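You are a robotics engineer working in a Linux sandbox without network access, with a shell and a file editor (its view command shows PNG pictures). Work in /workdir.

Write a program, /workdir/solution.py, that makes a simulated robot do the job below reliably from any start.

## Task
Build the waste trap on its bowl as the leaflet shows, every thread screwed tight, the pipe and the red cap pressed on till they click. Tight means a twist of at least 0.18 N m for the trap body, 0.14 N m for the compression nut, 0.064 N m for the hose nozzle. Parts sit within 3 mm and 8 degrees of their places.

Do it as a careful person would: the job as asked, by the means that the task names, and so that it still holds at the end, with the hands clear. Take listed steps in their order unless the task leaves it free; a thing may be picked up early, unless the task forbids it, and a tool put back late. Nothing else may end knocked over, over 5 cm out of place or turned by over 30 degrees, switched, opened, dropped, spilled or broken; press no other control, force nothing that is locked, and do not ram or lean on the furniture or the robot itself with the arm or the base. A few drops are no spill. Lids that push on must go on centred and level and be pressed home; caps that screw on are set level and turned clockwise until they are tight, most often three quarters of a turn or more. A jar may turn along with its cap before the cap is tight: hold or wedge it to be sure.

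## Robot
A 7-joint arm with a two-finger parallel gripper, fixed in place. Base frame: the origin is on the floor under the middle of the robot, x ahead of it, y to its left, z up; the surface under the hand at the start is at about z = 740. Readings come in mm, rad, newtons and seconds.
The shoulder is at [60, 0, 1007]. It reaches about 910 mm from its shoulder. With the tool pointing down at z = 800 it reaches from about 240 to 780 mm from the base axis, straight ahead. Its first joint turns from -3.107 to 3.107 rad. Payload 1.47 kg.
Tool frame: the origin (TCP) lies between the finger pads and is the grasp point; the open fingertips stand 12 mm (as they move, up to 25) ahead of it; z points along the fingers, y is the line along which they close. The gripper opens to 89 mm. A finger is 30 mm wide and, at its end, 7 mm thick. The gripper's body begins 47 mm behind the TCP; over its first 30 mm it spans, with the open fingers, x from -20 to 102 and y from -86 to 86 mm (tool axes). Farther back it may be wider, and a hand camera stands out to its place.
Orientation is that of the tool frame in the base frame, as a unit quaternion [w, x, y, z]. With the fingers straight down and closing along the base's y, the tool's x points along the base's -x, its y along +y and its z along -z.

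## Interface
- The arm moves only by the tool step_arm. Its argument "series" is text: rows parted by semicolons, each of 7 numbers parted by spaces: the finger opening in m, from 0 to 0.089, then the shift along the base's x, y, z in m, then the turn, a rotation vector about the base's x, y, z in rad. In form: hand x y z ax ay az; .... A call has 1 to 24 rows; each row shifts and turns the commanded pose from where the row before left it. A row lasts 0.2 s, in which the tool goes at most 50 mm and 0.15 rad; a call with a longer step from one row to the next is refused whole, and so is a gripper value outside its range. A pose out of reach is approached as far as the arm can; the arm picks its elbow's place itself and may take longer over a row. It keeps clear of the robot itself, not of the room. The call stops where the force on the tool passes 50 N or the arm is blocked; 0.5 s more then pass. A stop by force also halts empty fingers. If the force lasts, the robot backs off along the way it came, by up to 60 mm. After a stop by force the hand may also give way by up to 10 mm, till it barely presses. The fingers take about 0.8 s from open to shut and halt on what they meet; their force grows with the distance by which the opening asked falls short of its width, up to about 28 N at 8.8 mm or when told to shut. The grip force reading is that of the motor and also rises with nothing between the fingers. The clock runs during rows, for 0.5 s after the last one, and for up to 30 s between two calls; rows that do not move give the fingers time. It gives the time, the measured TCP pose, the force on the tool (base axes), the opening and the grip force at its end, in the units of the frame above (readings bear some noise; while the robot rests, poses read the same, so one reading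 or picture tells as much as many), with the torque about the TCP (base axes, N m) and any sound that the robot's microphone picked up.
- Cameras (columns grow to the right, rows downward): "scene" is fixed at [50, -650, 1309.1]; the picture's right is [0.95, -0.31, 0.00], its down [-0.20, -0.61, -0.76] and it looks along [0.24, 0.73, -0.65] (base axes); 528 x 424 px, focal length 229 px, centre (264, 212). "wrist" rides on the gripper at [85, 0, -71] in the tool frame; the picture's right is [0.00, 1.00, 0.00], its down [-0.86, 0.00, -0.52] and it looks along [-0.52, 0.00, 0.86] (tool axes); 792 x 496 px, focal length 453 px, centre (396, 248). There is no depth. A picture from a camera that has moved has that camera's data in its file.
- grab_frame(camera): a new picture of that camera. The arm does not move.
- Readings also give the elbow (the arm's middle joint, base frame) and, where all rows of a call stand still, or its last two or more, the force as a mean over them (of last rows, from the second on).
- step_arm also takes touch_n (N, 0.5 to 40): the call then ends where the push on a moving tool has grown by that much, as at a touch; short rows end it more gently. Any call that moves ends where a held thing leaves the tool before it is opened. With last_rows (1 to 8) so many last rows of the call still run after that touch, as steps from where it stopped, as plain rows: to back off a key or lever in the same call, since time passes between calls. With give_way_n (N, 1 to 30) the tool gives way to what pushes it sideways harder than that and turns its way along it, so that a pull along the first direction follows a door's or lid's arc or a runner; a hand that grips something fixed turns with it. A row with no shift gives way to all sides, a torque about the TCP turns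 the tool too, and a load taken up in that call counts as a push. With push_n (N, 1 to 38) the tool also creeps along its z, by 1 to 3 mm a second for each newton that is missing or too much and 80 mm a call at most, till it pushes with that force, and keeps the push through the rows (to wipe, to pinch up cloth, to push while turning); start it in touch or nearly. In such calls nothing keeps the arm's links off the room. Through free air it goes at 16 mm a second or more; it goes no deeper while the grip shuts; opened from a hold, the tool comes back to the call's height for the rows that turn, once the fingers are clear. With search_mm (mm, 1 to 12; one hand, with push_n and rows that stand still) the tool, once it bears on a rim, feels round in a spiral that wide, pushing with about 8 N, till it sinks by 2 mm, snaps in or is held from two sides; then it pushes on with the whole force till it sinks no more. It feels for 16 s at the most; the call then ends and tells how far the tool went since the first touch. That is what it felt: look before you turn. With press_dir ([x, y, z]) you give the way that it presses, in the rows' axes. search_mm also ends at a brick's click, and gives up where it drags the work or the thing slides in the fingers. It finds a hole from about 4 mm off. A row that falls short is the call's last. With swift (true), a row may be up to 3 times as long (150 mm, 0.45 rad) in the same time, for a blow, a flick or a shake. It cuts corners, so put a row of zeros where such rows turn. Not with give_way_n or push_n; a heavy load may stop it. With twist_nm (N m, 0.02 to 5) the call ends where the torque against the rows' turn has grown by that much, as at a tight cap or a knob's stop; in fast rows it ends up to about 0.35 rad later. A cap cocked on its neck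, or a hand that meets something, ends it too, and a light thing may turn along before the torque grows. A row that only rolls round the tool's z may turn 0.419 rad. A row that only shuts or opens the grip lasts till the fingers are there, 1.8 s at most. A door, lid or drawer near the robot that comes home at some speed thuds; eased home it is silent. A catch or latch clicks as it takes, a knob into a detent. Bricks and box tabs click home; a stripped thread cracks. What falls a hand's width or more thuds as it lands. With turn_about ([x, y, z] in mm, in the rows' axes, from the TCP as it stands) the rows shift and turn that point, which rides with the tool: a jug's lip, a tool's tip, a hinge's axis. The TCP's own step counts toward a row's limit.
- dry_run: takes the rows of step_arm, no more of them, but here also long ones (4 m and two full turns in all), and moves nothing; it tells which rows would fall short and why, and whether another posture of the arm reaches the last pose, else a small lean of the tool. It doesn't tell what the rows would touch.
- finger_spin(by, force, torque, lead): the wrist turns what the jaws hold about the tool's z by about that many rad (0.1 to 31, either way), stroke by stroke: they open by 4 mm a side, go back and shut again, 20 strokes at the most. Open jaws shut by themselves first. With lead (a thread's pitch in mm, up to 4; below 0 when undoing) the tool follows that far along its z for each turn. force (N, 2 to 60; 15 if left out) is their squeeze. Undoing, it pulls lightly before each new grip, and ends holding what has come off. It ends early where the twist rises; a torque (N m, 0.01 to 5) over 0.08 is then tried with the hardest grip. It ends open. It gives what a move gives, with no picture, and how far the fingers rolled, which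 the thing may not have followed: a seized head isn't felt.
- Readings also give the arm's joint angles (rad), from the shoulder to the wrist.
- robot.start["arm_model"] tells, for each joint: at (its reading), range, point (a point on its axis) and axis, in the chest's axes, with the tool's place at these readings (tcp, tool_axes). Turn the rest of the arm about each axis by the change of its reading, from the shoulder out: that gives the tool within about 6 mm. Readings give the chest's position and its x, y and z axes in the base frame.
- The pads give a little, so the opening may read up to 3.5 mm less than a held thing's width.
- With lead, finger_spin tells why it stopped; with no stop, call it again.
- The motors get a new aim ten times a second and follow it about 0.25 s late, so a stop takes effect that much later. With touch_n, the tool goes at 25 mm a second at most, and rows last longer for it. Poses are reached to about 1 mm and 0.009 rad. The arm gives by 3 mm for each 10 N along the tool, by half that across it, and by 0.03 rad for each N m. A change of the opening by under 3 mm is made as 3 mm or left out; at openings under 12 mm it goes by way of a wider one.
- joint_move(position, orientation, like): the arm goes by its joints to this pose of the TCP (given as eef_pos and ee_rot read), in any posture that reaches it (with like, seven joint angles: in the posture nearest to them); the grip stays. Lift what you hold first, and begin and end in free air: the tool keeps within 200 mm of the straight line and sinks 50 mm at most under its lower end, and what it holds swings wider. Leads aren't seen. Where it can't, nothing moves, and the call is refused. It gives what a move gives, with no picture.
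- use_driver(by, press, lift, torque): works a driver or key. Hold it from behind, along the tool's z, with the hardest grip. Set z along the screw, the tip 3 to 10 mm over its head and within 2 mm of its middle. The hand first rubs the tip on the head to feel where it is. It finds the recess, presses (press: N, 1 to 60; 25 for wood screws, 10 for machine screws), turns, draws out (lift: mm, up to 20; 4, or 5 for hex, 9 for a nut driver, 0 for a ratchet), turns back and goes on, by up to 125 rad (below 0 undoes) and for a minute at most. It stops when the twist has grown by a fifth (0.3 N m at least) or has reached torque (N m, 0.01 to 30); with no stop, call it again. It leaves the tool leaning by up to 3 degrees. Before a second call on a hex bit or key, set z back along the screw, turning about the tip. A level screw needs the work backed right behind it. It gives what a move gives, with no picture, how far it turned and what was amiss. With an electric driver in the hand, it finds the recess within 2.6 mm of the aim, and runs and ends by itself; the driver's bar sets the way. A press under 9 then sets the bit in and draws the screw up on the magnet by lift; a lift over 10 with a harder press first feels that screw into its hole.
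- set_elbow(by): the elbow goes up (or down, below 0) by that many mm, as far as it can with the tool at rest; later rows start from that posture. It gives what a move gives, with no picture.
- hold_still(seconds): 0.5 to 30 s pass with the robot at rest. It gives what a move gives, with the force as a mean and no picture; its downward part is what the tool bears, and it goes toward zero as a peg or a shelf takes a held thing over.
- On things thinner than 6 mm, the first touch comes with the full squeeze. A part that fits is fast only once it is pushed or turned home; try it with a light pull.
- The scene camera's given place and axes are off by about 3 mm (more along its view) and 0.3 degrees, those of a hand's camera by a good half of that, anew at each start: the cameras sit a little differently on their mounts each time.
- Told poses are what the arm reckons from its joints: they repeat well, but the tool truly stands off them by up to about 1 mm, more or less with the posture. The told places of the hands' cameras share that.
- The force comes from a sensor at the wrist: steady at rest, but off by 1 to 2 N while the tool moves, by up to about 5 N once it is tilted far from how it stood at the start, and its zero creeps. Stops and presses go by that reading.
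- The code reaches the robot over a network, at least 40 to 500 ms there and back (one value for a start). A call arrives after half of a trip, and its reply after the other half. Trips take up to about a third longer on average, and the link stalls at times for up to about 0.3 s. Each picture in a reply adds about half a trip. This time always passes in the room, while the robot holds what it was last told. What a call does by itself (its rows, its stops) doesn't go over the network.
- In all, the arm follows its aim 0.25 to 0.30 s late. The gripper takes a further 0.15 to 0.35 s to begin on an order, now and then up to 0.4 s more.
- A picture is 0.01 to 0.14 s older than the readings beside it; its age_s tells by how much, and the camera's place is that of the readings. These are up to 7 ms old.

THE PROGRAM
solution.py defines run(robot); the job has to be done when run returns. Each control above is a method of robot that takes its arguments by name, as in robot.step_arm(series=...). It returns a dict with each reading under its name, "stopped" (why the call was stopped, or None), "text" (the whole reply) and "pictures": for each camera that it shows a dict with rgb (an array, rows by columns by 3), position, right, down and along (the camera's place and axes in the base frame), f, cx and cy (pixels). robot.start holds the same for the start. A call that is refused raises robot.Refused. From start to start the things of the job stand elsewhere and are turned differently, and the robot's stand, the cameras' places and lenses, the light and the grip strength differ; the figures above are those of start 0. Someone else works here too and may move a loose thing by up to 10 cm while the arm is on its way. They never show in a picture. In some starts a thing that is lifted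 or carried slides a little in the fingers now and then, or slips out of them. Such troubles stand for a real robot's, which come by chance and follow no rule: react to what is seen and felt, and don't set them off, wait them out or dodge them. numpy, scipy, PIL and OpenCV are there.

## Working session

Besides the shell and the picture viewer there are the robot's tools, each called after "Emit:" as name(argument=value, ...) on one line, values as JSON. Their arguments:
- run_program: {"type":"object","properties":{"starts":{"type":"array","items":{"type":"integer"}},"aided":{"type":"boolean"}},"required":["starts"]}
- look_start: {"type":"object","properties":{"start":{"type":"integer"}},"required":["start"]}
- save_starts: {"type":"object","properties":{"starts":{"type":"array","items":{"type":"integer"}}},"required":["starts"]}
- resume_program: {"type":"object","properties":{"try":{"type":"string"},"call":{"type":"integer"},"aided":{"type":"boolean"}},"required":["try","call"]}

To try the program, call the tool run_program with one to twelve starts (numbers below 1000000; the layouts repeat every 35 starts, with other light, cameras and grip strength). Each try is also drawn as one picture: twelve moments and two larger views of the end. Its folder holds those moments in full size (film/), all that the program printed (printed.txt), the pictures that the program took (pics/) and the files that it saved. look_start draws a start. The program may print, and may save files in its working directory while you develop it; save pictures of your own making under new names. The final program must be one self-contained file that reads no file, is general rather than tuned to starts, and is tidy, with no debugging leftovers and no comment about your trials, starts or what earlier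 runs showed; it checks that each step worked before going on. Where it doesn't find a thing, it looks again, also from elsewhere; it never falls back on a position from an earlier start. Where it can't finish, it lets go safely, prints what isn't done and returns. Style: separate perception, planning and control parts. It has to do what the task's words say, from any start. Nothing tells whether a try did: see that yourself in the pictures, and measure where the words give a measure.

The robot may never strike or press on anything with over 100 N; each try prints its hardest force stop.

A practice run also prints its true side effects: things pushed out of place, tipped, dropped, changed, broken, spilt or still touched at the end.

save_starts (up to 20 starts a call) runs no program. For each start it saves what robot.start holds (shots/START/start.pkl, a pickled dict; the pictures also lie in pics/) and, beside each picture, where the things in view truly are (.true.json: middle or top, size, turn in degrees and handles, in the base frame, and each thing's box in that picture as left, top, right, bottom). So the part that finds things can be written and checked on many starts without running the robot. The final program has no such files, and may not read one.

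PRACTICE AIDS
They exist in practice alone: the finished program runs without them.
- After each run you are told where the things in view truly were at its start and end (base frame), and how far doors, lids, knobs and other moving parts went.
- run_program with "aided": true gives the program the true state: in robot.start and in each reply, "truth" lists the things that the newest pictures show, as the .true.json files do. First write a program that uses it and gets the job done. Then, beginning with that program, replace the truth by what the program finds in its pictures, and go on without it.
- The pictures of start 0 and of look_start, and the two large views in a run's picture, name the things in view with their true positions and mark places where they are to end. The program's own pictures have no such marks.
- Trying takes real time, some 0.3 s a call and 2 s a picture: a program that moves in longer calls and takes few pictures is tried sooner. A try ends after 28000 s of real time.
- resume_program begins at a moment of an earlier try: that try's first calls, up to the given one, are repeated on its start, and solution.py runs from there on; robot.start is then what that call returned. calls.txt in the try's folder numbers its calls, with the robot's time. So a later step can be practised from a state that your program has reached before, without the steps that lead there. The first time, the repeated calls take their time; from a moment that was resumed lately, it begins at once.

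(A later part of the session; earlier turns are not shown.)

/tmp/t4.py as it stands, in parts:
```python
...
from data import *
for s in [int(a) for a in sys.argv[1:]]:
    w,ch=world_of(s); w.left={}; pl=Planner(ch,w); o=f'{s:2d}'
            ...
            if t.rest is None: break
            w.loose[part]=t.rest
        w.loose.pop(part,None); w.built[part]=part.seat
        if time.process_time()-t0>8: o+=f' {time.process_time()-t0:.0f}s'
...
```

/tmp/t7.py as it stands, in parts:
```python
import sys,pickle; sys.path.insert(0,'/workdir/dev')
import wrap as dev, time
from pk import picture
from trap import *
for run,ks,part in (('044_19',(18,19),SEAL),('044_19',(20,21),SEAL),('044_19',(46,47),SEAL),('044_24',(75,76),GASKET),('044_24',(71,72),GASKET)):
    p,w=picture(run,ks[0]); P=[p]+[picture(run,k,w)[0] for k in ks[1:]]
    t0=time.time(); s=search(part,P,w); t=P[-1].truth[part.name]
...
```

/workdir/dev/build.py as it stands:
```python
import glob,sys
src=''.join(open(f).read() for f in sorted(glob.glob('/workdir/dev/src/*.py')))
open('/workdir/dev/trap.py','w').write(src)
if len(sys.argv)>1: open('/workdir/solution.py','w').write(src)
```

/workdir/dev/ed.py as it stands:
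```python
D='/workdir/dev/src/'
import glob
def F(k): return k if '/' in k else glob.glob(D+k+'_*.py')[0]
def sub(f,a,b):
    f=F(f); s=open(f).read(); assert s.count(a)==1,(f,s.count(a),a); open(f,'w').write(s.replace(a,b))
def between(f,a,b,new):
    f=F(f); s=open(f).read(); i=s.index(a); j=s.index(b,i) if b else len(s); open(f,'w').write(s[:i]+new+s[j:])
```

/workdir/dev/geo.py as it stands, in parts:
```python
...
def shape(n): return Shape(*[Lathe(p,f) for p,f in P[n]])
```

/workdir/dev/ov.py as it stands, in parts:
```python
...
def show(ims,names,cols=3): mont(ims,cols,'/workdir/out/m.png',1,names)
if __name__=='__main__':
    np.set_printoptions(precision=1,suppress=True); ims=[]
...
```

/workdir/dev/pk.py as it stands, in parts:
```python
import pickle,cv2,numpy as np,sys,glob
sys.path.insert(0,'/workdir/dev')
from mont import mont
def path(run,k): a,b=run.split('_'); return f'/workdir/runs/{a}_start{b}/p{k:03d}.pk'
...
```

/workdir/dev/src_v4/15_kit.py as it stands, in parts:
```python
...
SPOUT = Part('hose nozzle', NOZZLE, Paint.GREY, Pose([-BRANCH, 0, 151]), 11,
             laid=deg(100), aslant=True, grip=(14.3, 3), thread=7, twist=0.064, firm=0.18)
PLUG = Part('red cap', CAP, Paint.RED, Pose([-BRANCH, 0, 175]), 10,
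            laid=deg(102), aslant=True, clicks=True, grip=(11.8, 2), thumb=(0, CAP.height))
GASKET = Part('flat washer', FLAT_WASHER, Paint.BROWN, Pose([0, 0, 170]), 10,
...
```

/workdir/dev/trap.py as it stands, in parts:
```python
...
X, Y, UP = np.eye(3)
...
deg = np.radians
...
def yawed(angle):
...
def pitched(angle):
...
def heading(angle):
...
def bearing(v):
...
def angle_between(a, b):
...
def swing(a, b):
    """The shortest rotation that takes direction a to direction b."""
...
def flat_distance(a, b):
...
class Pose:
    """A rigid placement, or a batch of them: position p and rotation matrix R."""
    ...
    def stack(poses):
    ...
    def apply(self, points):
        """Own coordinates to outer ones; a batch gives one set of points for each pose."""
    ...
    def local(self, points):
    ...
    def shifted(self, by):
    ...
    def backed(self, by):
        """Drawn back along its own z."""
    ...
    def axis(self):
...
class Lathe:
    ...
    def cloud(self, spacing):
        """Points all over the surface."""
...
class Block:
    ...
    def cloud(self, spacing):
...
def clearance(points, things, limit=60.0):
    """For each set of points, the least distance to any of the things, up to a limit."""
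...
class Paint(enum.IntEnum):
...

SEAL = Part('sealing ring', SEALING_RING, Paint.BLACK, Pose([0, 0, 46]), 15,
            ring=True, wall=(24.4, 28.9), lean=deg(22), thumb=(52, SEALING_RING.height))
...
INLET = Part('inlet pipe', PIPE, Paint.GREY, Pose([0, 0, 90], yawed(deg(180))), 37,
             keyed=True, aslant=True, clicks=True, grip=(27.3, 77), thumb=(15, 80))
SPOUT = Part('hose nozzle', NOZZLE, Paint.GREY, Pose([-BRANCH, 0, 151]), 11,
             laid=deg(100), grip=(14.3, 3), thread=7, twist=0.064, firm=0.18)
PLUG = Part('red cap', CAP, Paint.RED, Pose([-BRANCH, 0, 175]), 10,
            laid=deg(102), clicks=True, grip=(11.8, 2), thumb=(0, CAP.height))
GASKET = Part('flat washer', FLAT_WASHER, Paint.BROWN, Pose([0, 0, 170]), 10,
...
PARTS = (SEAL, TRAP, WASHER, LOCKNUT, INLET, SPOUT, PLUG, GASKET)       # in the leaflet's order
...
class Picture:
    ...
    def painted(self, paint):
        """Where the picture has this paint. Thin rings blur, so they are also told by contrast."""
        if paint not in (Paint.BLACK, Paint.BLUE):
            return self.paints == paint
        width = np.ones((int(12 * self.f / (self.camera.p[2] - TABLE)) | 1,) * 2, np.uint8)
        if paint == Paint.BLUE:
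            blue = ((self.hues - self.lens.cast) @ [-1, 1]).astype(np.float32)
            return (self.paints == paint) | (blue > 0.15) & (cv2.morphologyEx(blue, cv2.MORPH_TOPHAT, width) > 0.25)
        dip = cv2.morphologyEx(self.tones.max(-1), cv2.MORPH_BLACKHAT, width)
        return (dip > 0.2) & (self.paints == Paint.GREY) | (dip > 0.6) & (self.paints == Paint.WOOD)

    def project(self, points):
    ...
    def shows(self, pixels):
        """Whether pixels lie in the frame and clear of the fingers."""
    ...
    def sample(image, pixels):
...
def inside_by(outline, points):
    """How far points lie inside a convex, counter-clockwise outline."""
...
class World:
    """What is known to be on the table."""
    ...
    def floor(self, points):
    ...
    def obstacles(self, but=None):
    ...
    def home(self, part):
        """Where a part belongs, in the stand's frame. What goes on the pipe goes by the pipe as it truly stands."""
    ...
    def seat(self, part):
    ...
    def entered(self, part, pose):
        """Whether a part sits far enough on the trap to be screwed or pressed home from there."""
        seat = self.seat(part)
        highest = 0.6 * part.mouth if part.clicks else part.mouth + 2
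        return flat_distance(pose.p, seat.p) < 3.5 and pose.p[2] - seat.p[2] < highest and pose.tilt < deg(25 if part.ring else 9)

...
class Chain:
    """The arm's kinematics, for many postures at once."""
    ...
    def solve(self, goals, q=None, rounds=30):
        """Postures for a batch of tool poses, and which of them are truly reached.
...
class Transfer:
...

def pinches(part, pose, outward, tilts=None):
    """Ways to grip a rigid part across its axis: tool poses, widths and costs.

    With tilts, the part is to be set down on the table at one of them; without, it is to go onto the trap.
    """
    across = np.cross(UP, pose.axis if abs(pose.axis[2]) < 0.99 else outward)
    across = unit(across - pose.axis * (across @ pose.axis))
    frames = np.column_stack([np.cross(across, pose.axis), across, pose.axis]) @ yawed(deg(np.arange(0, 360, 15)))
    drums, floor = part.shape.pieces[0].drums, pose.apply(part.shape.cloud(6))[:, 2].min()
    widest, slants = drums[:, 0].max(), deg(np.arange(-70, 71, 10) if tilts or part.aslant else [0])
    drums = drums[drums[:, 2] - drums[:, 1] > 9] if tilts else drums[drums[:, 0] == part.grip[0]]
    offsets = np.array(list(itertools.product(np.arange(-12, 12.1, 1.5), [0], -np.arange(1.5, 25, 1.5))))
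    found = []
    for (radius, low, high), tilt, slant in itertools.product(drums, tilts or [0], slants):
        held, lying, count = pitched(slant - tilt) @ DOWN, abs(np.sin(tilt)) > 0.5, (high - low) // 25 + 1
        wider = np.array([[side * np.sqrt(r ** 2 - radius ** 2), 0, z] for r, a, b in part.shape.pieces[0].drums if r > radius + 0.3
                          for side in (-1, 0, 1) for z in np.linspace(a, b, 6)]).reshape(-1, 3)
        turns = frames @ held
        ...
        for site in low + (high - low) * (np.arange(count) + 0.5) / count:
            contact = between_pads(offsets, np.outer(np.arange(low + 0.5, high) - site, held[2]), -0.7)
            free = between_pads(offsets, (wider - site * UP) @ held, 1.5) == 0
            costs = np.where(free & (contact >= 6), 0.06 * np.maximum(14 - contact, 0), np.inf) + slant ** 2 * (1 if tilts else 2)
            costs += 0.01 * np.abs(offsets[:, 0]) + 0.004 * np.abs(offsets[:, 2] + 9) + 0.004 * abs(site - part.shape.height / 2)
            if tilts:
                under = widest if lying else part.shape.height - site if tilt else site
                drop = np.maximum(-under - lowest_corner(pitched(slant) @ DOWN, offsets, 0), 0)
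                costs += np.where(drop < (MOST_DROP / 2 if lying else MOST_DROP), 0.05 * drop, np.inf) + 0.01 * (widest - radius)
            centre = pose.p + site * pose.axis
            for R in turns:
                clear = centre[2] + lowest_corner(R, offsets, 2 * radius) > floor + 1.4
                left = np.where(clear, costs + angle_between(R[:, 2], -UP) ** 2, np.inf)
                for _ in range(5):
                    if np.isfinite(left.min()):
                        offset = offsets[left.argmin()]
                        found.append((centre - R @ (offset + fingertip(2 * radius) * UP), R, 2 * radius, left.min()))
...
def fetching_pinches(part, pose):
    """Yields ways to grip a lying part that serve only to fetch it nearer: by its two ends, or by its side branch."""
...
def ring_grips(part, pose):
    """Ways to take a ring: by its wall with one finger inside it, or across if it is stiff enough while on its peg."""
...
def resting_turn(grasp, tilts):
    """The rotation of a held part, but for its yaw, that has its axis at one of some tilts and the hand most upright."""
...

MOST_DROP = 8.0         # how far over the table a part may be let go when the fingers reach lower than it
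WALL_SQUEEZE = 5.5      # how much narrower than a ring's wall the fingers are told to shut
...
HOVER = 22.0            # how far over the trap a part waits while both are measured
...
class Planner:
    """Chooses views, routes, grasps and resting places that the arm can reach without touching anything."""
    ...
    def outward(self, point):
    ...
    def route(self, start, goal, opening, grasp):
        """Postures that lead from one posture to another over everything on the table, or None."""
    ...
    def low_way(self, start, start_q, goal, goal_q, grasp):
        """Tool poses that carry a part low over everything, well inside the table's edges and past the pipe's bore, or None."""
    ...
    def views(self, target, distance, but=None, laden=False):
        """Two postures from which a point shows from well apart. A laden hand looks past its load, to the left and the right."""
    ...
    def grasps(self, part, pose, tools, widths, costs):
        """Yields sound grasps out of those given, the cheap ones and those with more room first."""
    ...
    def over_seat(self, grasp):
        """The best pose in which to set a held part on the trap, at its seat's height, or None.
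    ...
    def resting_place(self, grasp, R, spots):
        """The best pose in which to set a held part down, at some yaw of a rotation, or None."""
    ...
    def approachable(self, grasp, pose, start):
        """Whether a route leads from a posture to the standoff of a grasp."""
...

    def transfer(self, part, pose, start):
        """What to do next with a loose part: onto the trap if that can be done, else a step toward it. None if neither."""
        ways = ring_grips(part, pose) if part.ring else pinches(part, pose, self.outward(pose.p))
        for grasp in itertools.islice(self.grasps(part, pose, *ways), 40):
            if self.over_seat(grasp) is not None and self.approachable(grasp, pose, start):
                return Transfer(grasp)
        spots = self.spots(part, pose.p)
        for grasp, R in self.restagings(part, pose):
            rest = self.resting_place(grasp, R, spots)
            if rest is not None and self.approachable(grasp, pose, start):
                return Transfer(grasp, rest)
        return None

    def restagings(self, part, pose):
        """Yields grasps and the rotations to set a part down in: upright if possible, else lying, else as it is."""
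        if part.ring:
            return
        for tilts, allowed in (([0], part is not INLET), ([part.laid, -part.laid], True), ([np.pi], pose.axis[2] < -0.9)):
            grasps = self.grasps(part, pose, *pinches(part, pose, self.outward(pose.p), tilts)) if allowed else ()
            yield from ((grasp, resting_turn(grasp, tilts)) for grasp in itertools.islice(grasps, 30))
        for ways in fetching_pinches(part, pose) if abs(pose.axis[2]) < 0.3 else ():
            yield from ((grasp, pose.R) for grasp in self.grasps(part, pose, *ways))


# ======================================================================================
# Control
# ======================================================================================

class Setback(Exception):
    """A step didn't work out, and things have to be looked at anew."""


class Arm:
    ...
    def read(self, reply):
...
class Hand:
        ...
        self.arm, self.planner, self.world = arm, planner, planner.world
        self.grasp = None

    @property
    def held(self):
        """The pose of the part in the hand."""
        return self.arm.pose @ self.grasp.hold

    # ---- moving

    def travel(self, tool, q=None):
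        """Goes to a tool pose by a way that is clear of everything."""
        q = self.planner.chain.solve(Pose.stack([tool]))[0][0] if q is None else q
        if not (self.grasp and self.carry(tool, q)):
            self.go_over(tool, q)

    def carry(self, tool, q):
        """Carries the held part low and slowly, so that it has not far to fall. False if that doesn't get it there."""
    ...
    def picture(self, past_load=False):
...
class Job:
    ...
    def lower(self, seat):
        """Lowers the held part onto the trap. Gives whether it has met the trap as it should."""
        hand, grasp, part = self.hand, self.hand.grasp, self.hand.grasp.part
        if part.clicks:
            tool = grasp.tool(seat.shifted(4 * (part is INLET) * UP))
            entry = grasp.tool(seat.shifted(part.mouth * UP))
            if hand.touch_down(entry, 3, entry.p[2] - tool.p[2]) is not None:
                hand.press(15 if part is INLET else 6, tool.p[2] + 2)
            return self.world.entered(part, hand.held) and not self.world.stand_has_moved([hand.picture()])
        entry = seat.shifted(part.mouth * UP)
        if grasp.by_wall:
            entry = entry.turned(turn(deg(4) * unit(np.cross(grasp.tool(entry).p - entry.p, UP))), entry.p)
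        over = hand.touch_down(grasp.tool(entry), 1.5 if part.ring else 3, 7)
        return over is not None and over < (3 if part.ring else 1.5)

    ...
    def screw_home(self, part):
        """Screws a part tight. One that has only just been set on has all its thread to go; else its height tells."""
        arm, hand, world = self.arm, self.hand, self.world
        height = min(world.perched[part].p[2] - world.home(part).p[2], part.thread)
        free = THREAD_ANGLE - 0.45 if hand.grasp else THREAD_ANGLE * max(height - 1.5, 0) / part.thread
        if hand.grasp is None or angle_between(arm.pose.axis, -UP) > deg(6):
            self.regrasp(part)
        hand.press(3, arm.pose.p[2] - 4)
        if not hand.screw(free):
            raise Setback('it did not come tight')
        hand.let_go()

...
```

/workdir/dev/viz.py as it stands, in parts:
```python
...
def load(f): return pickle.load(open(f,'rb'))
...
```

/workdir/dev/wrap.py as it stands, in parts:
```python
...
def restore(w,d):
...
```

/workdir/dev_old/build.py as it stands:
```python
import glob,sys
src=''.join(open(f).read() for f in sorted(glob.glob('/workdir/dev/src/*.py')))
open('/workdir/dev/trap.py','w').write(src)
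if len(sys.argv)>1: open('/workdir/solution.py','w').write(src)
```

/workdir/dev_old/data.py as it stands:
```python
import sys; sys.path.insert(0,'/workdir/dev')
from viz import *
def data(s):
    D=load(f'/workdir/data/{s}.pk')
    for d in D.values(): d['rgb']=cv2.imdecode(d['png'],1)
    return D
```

View /workdir/out/m.png

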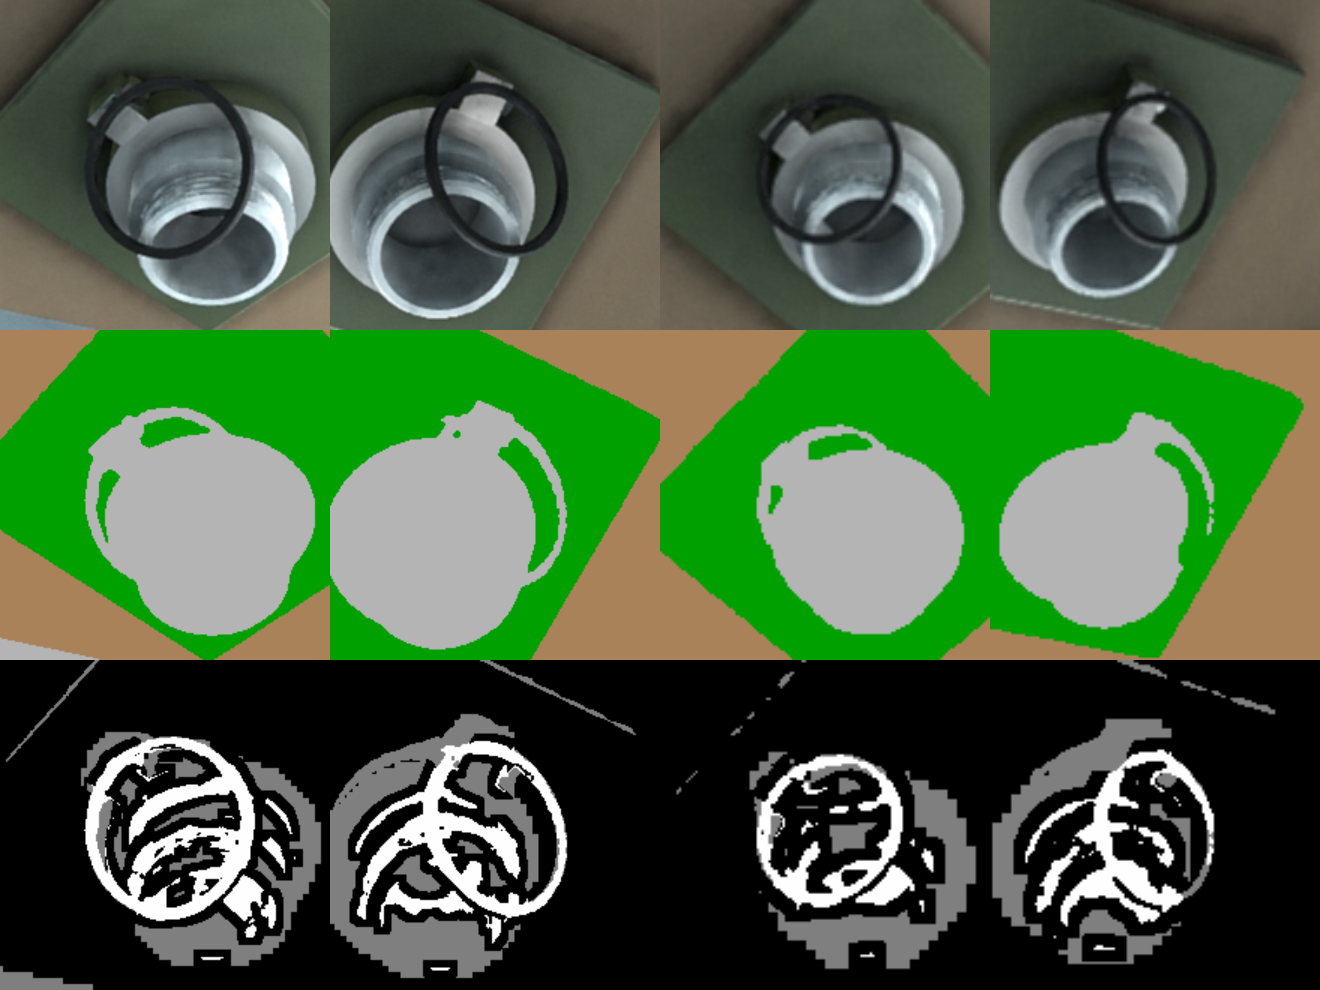

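```bash
cd /workdir; cat /tmp/t4a.txt; cat > /tmp/t9.py <<'E'
import sys,pickle,glob; sys.path.insert(0,'/workdir/dev')
import wrap as dev, time
from pk import picture
from trap import *
# brightness of the seal's centre line relative to the picture's median, and of the bowl's shading
for d in sorted(glob.glob('/workdir/runs/0[34][47]_start*')):
    run=d.split('/')[-1].replace('start',''); out=[]
    try: r=pickle.load(open(d+'/p014.pk','rb'))
    except: continue
    if 'sealing ring' not in r['state']['loose']: continue
    pose=Pose(*r['state']['loose']['sealing ring']); _,w=picture(run,14)
    for k in range(1,15):
        p,_=picture(run,k,w); pts=p.project(pose.apply(26.6*heading(deg(np.arange(0,360,10)))+3*UP)); pts=pts[p.shows(pts)]
        if len(pts)<30: continue
        t=p.tones.max(-1); m=np.median(t[p.free]); tm=cv2.erode(t,np.ones((3,3)))
        out.append(f"{np.percentile(p.sample(tm,pts[None])[0],80)-m:.2f}")
    print(run,f'{np.exp(m)-12:.0f}',' '.join(out))
p,w=picture('044_19',18); t=p.tones.max(-1); m=np.median(t[p.free]); u,v=p.project(w.stand.p+45*UP).astype(int); print(np.exp(m)-12,np.percentile(t[v-50:v+50,u-50:u+50]-m,[5,10,20,30,50]).round(2).tolist())
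E
python3 /tmp/t9.py
```

```text
 2 |body 0>0(10,10) | nut 0>0(10,10) |pipe 41>0(-25,20) | cap 180>102(58,-20) 102>102(0,0) 102>102(0,0) 102>102(0,0) |sher
 3 |body 0>0(10,10) | nut 0>0(20,20) |pipe 85>0(55,-30) |zzle 105>100(5,10) 100>0(-30,70) | cap |sher
 5 | nut 0>0(20,20) |pipe 84>0(54,-30) | cap 180>102(58,-20) 102>0(62,-40) |sher
037_11 138 -0.99 -0.78 -0.92 -0.79 -0.97 -0.78
037_12 154 -0.76 -0.82 -0.78 -0.83 -0.86 -0.78
037_13 120 -1.13 -1.05 -1.04 -0.97 -1.01 -0.82
037_14 98 -1.04 -0.81 -1.12 -0.86 -1.07 -1.22
037_15 137 -1.02 -1.09 -0.94 -0.94 -0.99 -0.84
037_16 129 -1.00 -1.02 -0.91 -1.03 -1.02
037_17 125 -1.00 -0.96 -0.89 -0.83 -0.81 -0.97 -0.74
037_28 145 -0.90 -0.97 -0.91 -0.83 -1.08 -0.84
037_8 170 -0.94 -0.70 -0.96 -0.86 -1.05 -1.27
037_9 142 -0.87 -0.72 -0.84 -0.76 -0.78 -1.09
044_18 157 -0.99 -0.90 -0.95 -0.83 -0.89 -0.88
044_19 121 -1.03 -0.93 -0.95 -0.93 -0.92 -0.96 -0.81
044_20 125 -1.10 -0.98 -0.97 -0.94 -0.94 -1.00
044_21 115 -1.06 -0.79 -0.82 -0.77 -0.86 -0.92
044_22 138 -0.98 -0.93 -1.00 -0.95 -1.08 -0.93
044_23 144 -0.97 -1.01 -0.89 -0.84 -1.13 -1.28
044_24 128 -0.95 -0.91 -0.80 -0.95 -1.10
044_25 214 -0.86 -0.63 -0.91 -0.86 -1.02 -0.84
044_27 134 -0.91 -0.95 -0.93 -0.94 -0.95 -1.06 -0.99
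044_28 124 -0.94 -0.95 -0.89 -0.83 -1.05 -1.00
119.25049 [-0.98, -0.58, -0.4, -0.28, -0.09]
```

```bash
cd /workdir; pkill -f t4.py; cat > /tmp/e2.py <<'E'
import sys; sys.path.insert(0,'/workdir/dev')
from ed import *
sub('20','''        dip = cv2.morphologyEx(self.tones.max(-1), cv2.MORPH_BLACKHAT, width)
        return (dip > 0.2) & (self.paints == Paint.GREY) | (dip > 0.6) & (self.paints == Paint.WOOD)
''','''        light = self.tones.max(-1)
        dip, dark = cv2.morphologyEx(light, cv2.MORPH_BLACKHAT, width), light < np.percentile(light[self.free], 60) - 0.45
        return (dip > 0.2) & dark & (self.paints == Paint.GREY) | (dip > 0.6) & (self.paints == Paint.WOOD)
''')
s=open('/tmp/t4.py').read()
s=s.replace("w.loose[part]=t.rest\n","w.loose[part]=settle(part,t.rest,w)\n").replace("for s in [int","""def settle(part,pose,w):
    if abs(pose.axis[2])>.5 or part not in(SPOUT,PLUG): return pose
    tl=deg(104 if part is SPOUT else 90); ax=np.sin(tl)*heading(bearing(pose.axis))+np.cos(tl)*UP
    P=Pose(pose.p,swing(pose.axis,ax)@pose.R); return P.shifted((w.floor(pose.apply(part.shape.middle))-P.apply(part.shape.cloud(6))[:,2].min())*UP)
for s in [int""")
open('/tmp/t4.py','w').write(s)
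E
python3 /tmp/e2.py; python3 dev/build.py; python3 /tmp/t7.py; (python3 /tmp/t4.py 2 3 5 18 19 20 > /tmp/t4a.txt 2>&1 &); python3 /tmp/t4.py 21 22 23 27 28 31; cat /tmp/t4a.txt
```

```text
044_19 (18, 19) S(<[516.7 163.  788.5] t44.4 y-12.3> o0.61 s0.46 m0.90) [517.7 164.1 789.9] [517.0, 164.0, 788.0] 46 1.5s
   T(G(w10/15 <[-0.  23.6 25.6] t180.0 y30.0>) rest None) <[516.3 195.7 800.6] t135.6 y19.0>
044_19 (20, 21) None None [517.0, 164.0, 788.0] 46 1.5s
044_19 (46, 47) S(<[516.7 163.1 788.4] t45.0 y-11.5> o0.59 s0.42 m0.85) [517.7 164.1 789.8] [517.0, 164.0, 788.0] 46 1.4s
   T(G(w10/15 <[-0.  23.6 25.6] t180.0 y30.0>) rest None) <[516.  195.8 800.5] t135.0 y20.1>
044_24 (75, 76) S(<[538.6 338.7 752.3] t0.0 y6.9> o0.85 s0.78 m1.56) [538.6 338.7 754.3] [538.0, 340.0, 754.0] 0 0.8s
   T(G(w12/18 <[ 0.  16.2 25.7] t180.0 y30.0>) rest None) <[528.8 351.7 778. ] t180.0 y36.9>
044_24 (71, 72) S(<[555.  175.7 766.3] t0.0 y-1.0> o0.90 s0.76 m1.45) [555.  175.7 768.3] [555.0, 177.0, 768.0] 0 0.9s
   T(G(w46/60 <[ 0.   0.  23.2] t180.0 y15.0>) rest None) <[555.  175.7 789.5] t180.0 y14.0>Traceback (most recent call last):
  File "/tmp/t4.py", line 8, in <module>
    w,ch=world_of(s); w.left={}; pl=Planner(ch,w); o=f'{s:2d}'
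         ~~~~~~~~^^^
  File "/workdir/dev/data.py", line 65, in world_of
    D=data(s); w=World()
  File "/workdir/dev/data.py", line 4, in data
    D=load(f'/workdir/data/{s}.pk')
  File "/workdir/dev/viz.py", line 5, in load
    def load(f): return pickle.load(open(f,'rb'))
                                    ~~~~^^^^^^^^
FileNotFoundError: [Errno 2] No such file or directory: '/workdir/data/21.pk'
```

```bash
cd /workdir; sleep 120; cat /tmp/t4a.txt; ls data/*.pk | wc -l; ls data/*.pk | sed 's/.*\///; s/.pk//' | sort -n | tr '\n' ' '; sed -n 60,90p dev/data.py; sed -n 80,135p dev/src/00_head.py
```

```text
 2 |body 0>0(10,10) | nut 0>0(10,10) |pipe 41>0(-25,20) | cap 180>102(58,-20) 90>0(50,-40) |sher
 3 |body 0>0(10,10) | nut 0>0(20,20) |pipe 85>0(55,-30) |zzle 105>100(5,10) 104>0(-34,70) | cap |sher
 5 | nut 0>0(20,20) |pipe 84>0(54,-30) | cap 180>102(58,-20) 90>0(50,-40) |sher
18 | nut 23>0(23,0) |pipe 84>0(56,-30) |zzle 104>100(-4,0) 104>0(-34,70) | cap |sher
19 |body 0>0(20,20) | nut 23>0(23,0) |pipe 77>0(-48,30) |zzle 104>100(-4,0) 104>100(4,0) 104>100(4,0) 104>100(4,0) | cap |sher
Traceback (most recent call last):
  File "/tmp/t4.py", line 8, in <module>
    w,ch=world_of(s); w.left={}; pl=Planner(ch,w); o=f'{s:2d}'
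         ~~~~~~~~^^^
  File "/workdir/dev/data.py", line 65, in world_of
    D=data(s); w=World()
  File "/workdir/dev/data.py", line 4, in data
    D=load(f'/workdir/data/{s}.pk')
  File "/workdir/dev/viz.py", line 5, in load
    def load(f): return pickle.load(open(f,'rb'))
                                    ~~~~^^^^^^^^
FileNotFoundError: [Errno 2] No such file or directory: '/workdir/data/20.pk'
12
0 1 2 3 5 6 16 18 19 23 27 28     if not os.path.exists(f):
        lens,P,B,S,out,L=layout(D); pickle.dump((lens,S,out,L),open(f,'wb')); print('   cal',s,lens.mount.p,np.degrees(turn_vector(lens.mount.R)),[round(p.p[2],1) for _,p in B])
    lens,S,out,L=load(f); return D,lens,[(LEAFLET,L),(BOWL,S),(LUG,S)],out
def world_of(s):
    f=f'/workdir/data/{s}.world'
    D=data(s); w=World()
    if not os.path.exists(f):
        P=pics(D,SURVEY,w.lens); w.read_layout(P,D['s0']['w']); w.read_parts(P,PARTS)
        for part in list(w.loose):
            if TN.get(part.name,part.name) in D:
                V,T=two(D,w.lens,part); r=search(part,V,w)
                if r: w.loose[part]=r.pose
        nm={id(v):k for k,v in globals().items() if isinstance(v,Shape)}
        pickle.dump((w.outline,[(nm[id(a)],b) for a,b in w.boards],w.leaflet[0][1],w.stand,{p.name:v for p,v in w.loose.items()}),open(f,'wb'))
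    w.outline,b,l,w.stand,lo=load(f); w.boards=[(globals()[n],p) for n,p in b]; w.leaflet=[(LEAFLET,l)]; w.loose={p:lo[p.name] for p in PARTS if p.name in lo}
    return w,Chain(load(f'/workdir/shots/{s}/start.pkl'))
class Pose:
    """A rigid placement, or a batch of them: position p and rotation matrix R."""

    def __init__(self, p=(0, 0, 0), R=None):
        self.p = np.array(p, float)
        self.R = np.eye(3) if R is None else np.array(R, float)

    def __matmul__(self, other):
        return Pose(self.p + np.einsum('...ij,...j->...i', self.R, other.p), self.R @ other.R)

    def __getitem__(self, index):
        return Pose(self.p[index], self.R[index])

    def __len__(self):
        return len(self.p)

    @staticmethod
    def stack(poses):
        return Pose([q.p for q in poses], [q.R for q in poses])

    def inverse(self):
        back = np.swapaxes(self.R, -1, -2)
        return Pose(-np.einsum('...ij,...j->...i', back, self.p), back)

    def apply(self, points):
        """Own coordinates to outer ones; a batch gives one set of points for each pose."""
        points = np.asarray(points, float)
        if self.p.ndim == 1:
            return points @ self.R.T + self.p
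        return points @ np.swapaxes(self.R, -1, -2) + self.p[:, None]

    def local(self, points):
        return (points - self.p) @ self.R

    def shifted(self, by):
        p = self.p + by
        return Pose(p, np.broadcast_to(self.R, p.shape + (3,)))

    def turned(self, rotation, about):
        return Pose(about + rotation @ (self.p - about), rotation @ self.R)

    def backed(self, by):
        """Drawn back along its own z."""
        return self.shifted(-by * self.axis)

    @property
    def axis(self):
        return self.R[..., 2]

    @property
    def tilt(self):
        return angle_between(self.axis, UP)

    @property
    def yaw(self):
        return bearing(self.R[..., 0])
```

```bash
cd /workdir; cat > /tmp/e3.py <<'E'
import sys; sys.path.insert(0,'/workdir/dev')
from ed import *
sub('15','laid=deg(100), grip','laid=deg(100), aslant=True, grip')
sub('15','laid=deg(102), clicks','laid=deg(102), aslant=True, clicks')
sub('40','def pinches(part, pose, outward, tilts=None):','def pinches(part, pose, outward, tilts=None, aslant=True):')
sub('40','''    With tilts, the part is to be set down on the table at one of them; without, it is to go onto the trap.
''','''    With tilts, the part is to be set down on the table at one of them; without, it is to go onto the trap.
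    The hand is then to stand upright, unless it may be aslant.
''')
sub('40','if tilts or part.aslant else [0])','if aslant else [0])')
sub('40','MOST_DROP = 8.0 ','MOST_DROP = 10.0')
sub('40','(MOST_DROP / 2 if lying else MOST_DROP)','(0.4 * MOST_DROP if lying else MOST_DROP)')
between('40','    def transfer(self, part, pose, start):',None,'''    def transfer(self, part, pose, start):
        """What to do next with a loose part: onto the trap if that can be done, else a step toward it. None if neither."""
        spots = self.spots(part, pose.p)
        for grasp, R in self.moves(part, pose):
            end = self.over_seat(grasp) if R is None else self.resting_place(grasp, R, spots)
            if end is not None and self.approachable(grasp, pose, start):
                return Transfer(grasp, None if R is None else end)
        return None

    def moves(self, part, pose):
        """Yields grasps, each with the rotation in which to set the part down, or None to take it to the trap.

        The best is to take it there with the hand upright, if need be after standing it up. Then come taking it
        there aslant, laying it on its side, and merely fetching it nearer.
        """
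        def moved(tilts, aslant):
            ways = ring_grips(part, pose) if part.ring else pinches(part, pose, self.outward(pose.p), tilts, aslant)
            for grasp in itertools.islice(self.grasps(part, pose, *ways), 40):
                yield grasp, tilts and resting_turn(grasp, tilts)

        if part is not INLET:
            yield from moved(None, False)
            yield from moved([0], True)
        if part.aslant:
            yield from moved(None, True)
        if not part.ring:
            yield from moved([part.laid, -part.laid], True)
            yield from moved([np.pi], True) if pose.axis[2] < -0.9 else ()
            for ways in fetching_pinches(part, pose) if abs(pose.axis[2]) < 0.3 else ():
                yield from ((grasp, pose.R) for grasp in self.grasps(part, pose, *ways))
''')
sub('28','highest = 0.6 * part.mouth if part.clicks else part.mouth + 2','highest = 0.6 * part.mouth if part.clicks else part.thread + 2.3 if part.aslant else part.mouth + 2')
sub('60','''        if part.clicks:
            tool = grasp.tool(seat.shifted(4 * (part is INLET) * UP))''','''        if part.aslant:
            tool = grasp.tool(seat.shifted((4 if part is INLET else max(part.thread - 2, 0)) * UP))''')
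E
python3 /tmp/e3.py; python3 dev/build.py; cat > /tmp/mc.py <<'E'
"""Monte Carlo of the planner: random resting poses of a part near the trap or anywhere"""
import sys,glob,pickle; sys.path.insert(0,'/workdir/dev')
import wrap as dev, time
from trap import *
def world(run,k):
    w=World(); dev.restore(w,pickle.load(open(f"/workdir/runs/{run.replace('_','_start')}/ck{k}.pk",'rb'))[2])
    return w,Chain(pickle.load(open(f"/workdir/shots/{run.split('_')[1]}/start.pkl",'rb')))
def rested(part,tilt,az,roll,xy,w):
    R=yawed(az)@pitched(tilt)@yawed(roll); P=Pose([*xy,800]-R@part.shape.middle,R); pts=P.apply(part.shape.cloud(6))
    return P.shifted(np.max(w.floor(pts)-pts[:,2])*UP)
def settle(part,pose,w):
    if abs(pose.axis[2])>.5 or part not in(SPOUT,PLUG): return pose
    return rested(part,deg(104 if part is SPOUT else 90),bearing(pose.axis),0,pose.apply(part.shape.middle)[:2],w)
def chain_of(pl,part):
    w,ch,o=pl.world,pl.chain,''
    for k in range(5):
        v=pl.views(w.loose[part].apply(part.shape.middle),250,part)
        if not v: return o+' NOVIEW'
        pose=w.loose[part]; t=pl.transfer(part,pose,v[-1][1])
        if t is None: return o+' FAIL'
        a=t.grasp.tool(pose); end=t.rest if t.rest is not None else pl.over_seat(t.grasp); b=t.grasp.tool(end)
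        tl=lambda T: np.degrees(angle_between(T.axis,-UP))*np.sign(T.R[2,0]+1e-3)
        o+=f" {np.degrees(pose.tilt):.0f}>{'T' if t.rest is None else round(np.degrees(end.tilt))}({tl(a):.0f},{tl(b):.0f})"
        del w.loose[part]
        A,B=a.shifted(25*UP),b.shifted((30 if t.rest is not None else part.mouth+HOVER)*UP)
        qa=ch.solve(Pose.stack([A]),ch.solve(Pose.stack([a.backed(50)]))[0][0])[0][0]; qb=ch.solve(Pose.stack([B]))[0][0]
        if pl.low_way(A,qa,B,qb,t.grasp) is None: o+='HIGH'+('' if pl.route(qa,qb,0,t.grasp) else ' NOROUTE')
        if t.rest is None: return o
        w.loose[part]=settle(part,t.rest,w)
    return o+' LOOP'
TILTS={1:[0,180,90,90],3:[0,180,0,180,90],4:[84],5:[104,104,104,0,180],6:[90,180,0]}
if __name__=='__main__':
    k,n,where=int(sys.argv[1]),int(sys.argv[2]),sys.argv[3]; part=PARTS[k]; rng=np.random.default_rng(int(sys.argv[4]) if len(sys.argv)>4 else 0)
    runs=[d.split('/')[-2].replace('start','') for d in sorted(glob.glob(f'/workdir/runs/0[34][47]_start*/ck{k}.pk'))]
    for i in range(n):
        run=runs[rng.integers(len(runs))]; w,ch=world(run,k); pl=Planner(ch,w); t0=time.time(); home=w.loose.get(part); w.left={}
        if where!='home':
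          for _ in range(1000):
            xy=(w.stand.p+rng.uniform(40,110)*heading(rng.uniform(0,6.3)) if where=='near' else home.p+rng.uniform(0,1)*(w.stand.p-home.p)+rng.normal(0,40,3))[:2]
            P=rested(part,deg(rng.choice(TILTS.get(k,[0]))),rng.uniform(0,6.3),rng.choice([-1,1])*deg(100) if part.keyed else 0,xy,w); pts=P.apply(part.shape.cloud(6))
            low=pts[pts[:,2]<pts[:,2].min()+13]
            if clearance(pts,w.obstacles(part))>0 and np.ptp(w.floor(low))==0 and inside_by(w.outline,P.p[None])[0]>20: break
          w.loose[part]=P
        P=w.loose[part]; m=P.apply(part.shape.middle)
        print(run,w.stand.local(m)[:2].round(0),f'r{flat_distance(m,ch.shoulder):.0f}',chain_of(pl,part),f'{time.time()-t0:.0f}s',flush=True)
E
(python3 /tmp/t4.py 2 3 5 18 19 23 27 28 0 1 6 16 > /tmp/t4a.txt 2>&1 &); timeout 500 python3 /tmp/mc.py 5 24 any; cat /tmp/t4a.txt
```

```text
044_25 [-116.  187.] r643  0>T(0,0) 1s
037_9 [-121.   73.] r340  0>T(0,0) 1s
037_17 [286.  95.] r539  104>T(44,-60) 1s
044_22 [143.  83.] r428  104>T(37,-70) 1s
044_22 [97. 57.] r424  180>100(-40,40) 104>0(-34,70) 0>T(0,0) 3s
037_9 [-193.    8.] r426  0>T(0,0) 1s
044_18 [  25. -194.] r486  104>0(-34,70) 0>T(0,0) 1s
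037_14 [262.  65.] r492  0>T(0,0) 1s
044_25 [-107.  155.] r629  0>T(0,0) 1s
037_14 [224.  70.] r485  104>0(65,-40) 0>T(0,0) 1s
044_23 [-54.  58.] r559  180>100(-40,40) 104>0(-34,70) 0>T(0,0) 2s
037_11 [ -46. -134.] r575  104>100(4,0) 104>T(46,-60) 2s
037_15 [   7. -129.] r592  0>T(0,0) 1s
044_22 [374. 220.] r542  180>100(40,-40) 104>0(-34,70) 0>T(0,0) 3s
044_23 [-123.  139.] r589  180>100(40,-40) 104>0(-34,70) 0>T(0,0) 3s
037_15 [ -55. -357.] r654  104>0(-34,70) 0>T(0,0) 1s
044_24 [-38. -49.] r465  104>100(-36,-40) 104>0(-34,70) 0>T(0,0) 3s
044_22 [140.  26.] r377  104>100(4,0) 104>T(54,-50) 3s
044_28 [-236.    4.] r659  104>100(-4,0) 104>0(-34,70) 0>T(0,0) 2s
044_22 [-24. -40.] r424  FAIL 1s
037_13 [ 18. -84.] r501  104>100(-29,-30) 104>0(64,-40) 0>T(0,0) 2s
044_18 [  56. -342.] r580  104>0(-34,70) 0>T(0,0) 2s
044_27 [-81. -54.] r551  180>100(-40,40) 104>0(-34,70) 0>T(0,0) 2s
037_11 [-136.  -87.] r489  104>0(-34,70) 0>T(0,0) 2s
 2 |body 0>0(10,10) | nut 0>0(10,10) |pipe 41>0(-25,20) | cap 180>102(58,-20) 90>0(50,-40) |sher
 3 |body 0>0(10,10) | nut 0>0(20,20) |pipe 85>0(55,-30) |zzle 105>100(5,10) 104>0(-34,70) | cap |sher
 5 | nut 0>0(20,20) |pipe 84>0(54,-30) | cap 180>102(58,-20) 90>0(50,-40) |sher
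18 | nut 23>0(23,0) |pipe 84>0(56,-30) |zzle 104>100(-4,0) 104>0(-34,70) | cap |sher
```

```bash
cd /workdir; cat > /tmp/e4.py <<'E'
import sys; sys.path.insert(0,'/workdir/dev')
from ed import *
sub('60','''        if part.aslant:
            tool =''','''        if part.clicks or part.aslant and not hand.upright:
            tool =''')
sub('60','if hand.grasp is None or angle_between(arm.pose.axis, -UP) > deg(6):','if hand.grasp is None or not hand.upright:')
sub('50','''    # ---- moving
''','''    @property
    def upright(self):
        return angle_between(self.arm.pose.axis, -UP) < deg(6)

    # ---- moving
''')
E
python3 /tmp/e4.py; python3 dev/build.py; cat /tmp/t4a.txt | tail -8; pkill -f t4.py; (for k in 0 2 7 6; do echo "-- $k"; timeout 130 python3 /tmp/mc.py $k 24 near; done > /tmp/mca.txt 2>&1 &) ; for k in 5 3 1 4; do echo "-- $k"; timeout 140 python3 /tmp/mc.py $k 20 near; done > /tmp/mcb.txt 2>&1; for f in /tmp/mca.txt /tmp/mcb.txt; do awk '/^--/{if(n)print "total",n; n=0; print} !/^--/{n++; if(/FAIL|LOOP|NOVIEW|NOROUTE|HIGH/)print} END{print "total",n}' $f; done
```

```text
 2 |body 0>0(10,10) | nut 0>0(10,10) |pipe 41>0(-25,20) | cap 180>102(58,-20) 90>0(50,-40) |sher
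 3 |body 0>0(10,10) | nut 0>0(20,20) |pipe 85>0(55,-30) |zzle 105>100(5,10) 104>0(-34,70) | cap |sher
 5 | nut 0>0(20,20) |pipe 84>0(54,-30) | cap 180>102(58,-20) 90>0(50,-40) |sher
18 | nut 23>0(23,0) |pipe 84>0(56,-30) |zzle 104>100(-4,0) 104>0(-34,70) | cap |sher
19 |body 0>0(20,20) | nut 23>0(23,0) |pipe 77>0(-48,30) |zzle 104>0(-37,70) | cap |sher
23 |body 0>0(10,10) | nut 0>0(30,30) |pipe 39>0(29,-10) | cap 180>102(58,-20) 90>0(50,-40) |sher
-- 0
total 5
-- 2
044_25 [-35. -47.] r563  FAIL 1s
044_22 [-35.  98.] r531  FAIL 1s
037_12 [ 43. -35.] r488  FAIL 1s
044_20 [-6. 94.] r481  FAIL 1s
037_13 [-46. -31.] r450  FAIL 1s
037_17 [ 45. -30.] r416  FAIL 1s
total 24
-- 7
044_22 [-43. -47.] r435  FAIL 1s
044_25 [-105.  -12.] r626  FAIL 1s
037_12 [-108.    8.] r493  FAIL 1s
037_14 [47. 94.] r492  FAIL 1s
037_8 [100.  31.] r559  FAIL 1s
044_21 [-101.  -15.] r497  FAIL 1s
037_12 [45. 40.] r413  FAIL 1s
044_24 [ 44. -94.] r558  FAIL 1s
044_24 [-102.  -36.] r404  FAIL 1s
044_28 [-99.  16.] r599  FAIL 1s
037_15 [-45.  29.] r507  FAIL 1s
044_27 [-31. -43.] r554  FAIL 1s
044_23 [-97. -28.] r640  FAIL 1s
044_28 [-12. -99.] r697  FAIL 1s
037_16 [  12. -105.] r574  FAIL 1s
total 24
-- 6
044_22 [99. 37.] r405  180>102(48,-30)HIGH NOROUTE 90>0(50,-40) 0>T(0,0) 3s
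044_22 [-47.  48.] r502  FAIL 2s
037_15 [86. 41.] r637  FAIL 2s
044_27 [ 33. -55.] r589  FAIL 2s
037_8 [-43. -18.] r420  FAIL 2s
044_22 [  -7. -107.] r371  90>0(-30,60)HIGH 0>T(0,0) 2s
037_8 [-31. -86.] r383  0>0(40,40)HIGH 0>T(0,0) 2s
037_13 [  4. -41.] r495  FAIL 1s
044_28 [-46. -20.] r624  180>180(70,70)HIGH NOROUTE 180>102(58,-20) 90>0(50,-40) 0>T(0,0) 5s
037_13 [-29. -32.] r466  FAIL 2s
037_12 [19. 41.] r417  FAIL 2s
044_28 [ -21. -104.] r703  0>0(70,70)HIGH NOROUTE 0>T(0,0) 3s
total 24
-- 5
044_22 [-47.  48.] r502  FAIL 1s
044_18 [-47.  -4.] r385  180>100(-50,30)HIGH NOROUTE 104>100(4,0) 104>T(56,-50) 4s
044_23 [18. 45.] r504  180>100(-40,40)HIGH NOROUTE 104>0(-34,70) 0>T(0,0) 3s
total 20
-- 3
044_25 [34. 36.] r482  90>90(64,60) 90>0(-40,50)HIGH 0>T(0,0) 5s
037_11 [-103.   28.] r409  90>0(52,-40)HIGH 0>T(0,0) 2s
total 20
-- 1
044_25 [104.   9.] r416  90>0(-42,50)HIGH 0>T(0,0) 2s
044_18 [  16. -107.] r454  180>90(40,-50) 90>0(-40,50)HIGH 0>T(0,0) 3s
044_27 [110.  -3.] r578  180>90(40,-50) 90>0(-40,50)HIGH 0>T(0,0) 3s
037_14 [-102.   -2.] r438  90>0(-30,60)HIGH 0>T(0,0) 2s
037_28 [96. 17.] r570  180>90(-40,50) 90>0(-40,50)HIGH 0>T(0,0) 3s
total 20
-- 4
044_20 [ 58. -70.] r429  84>90(6,0) 90>T(-42,50)HIGH 3s
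total 20
```

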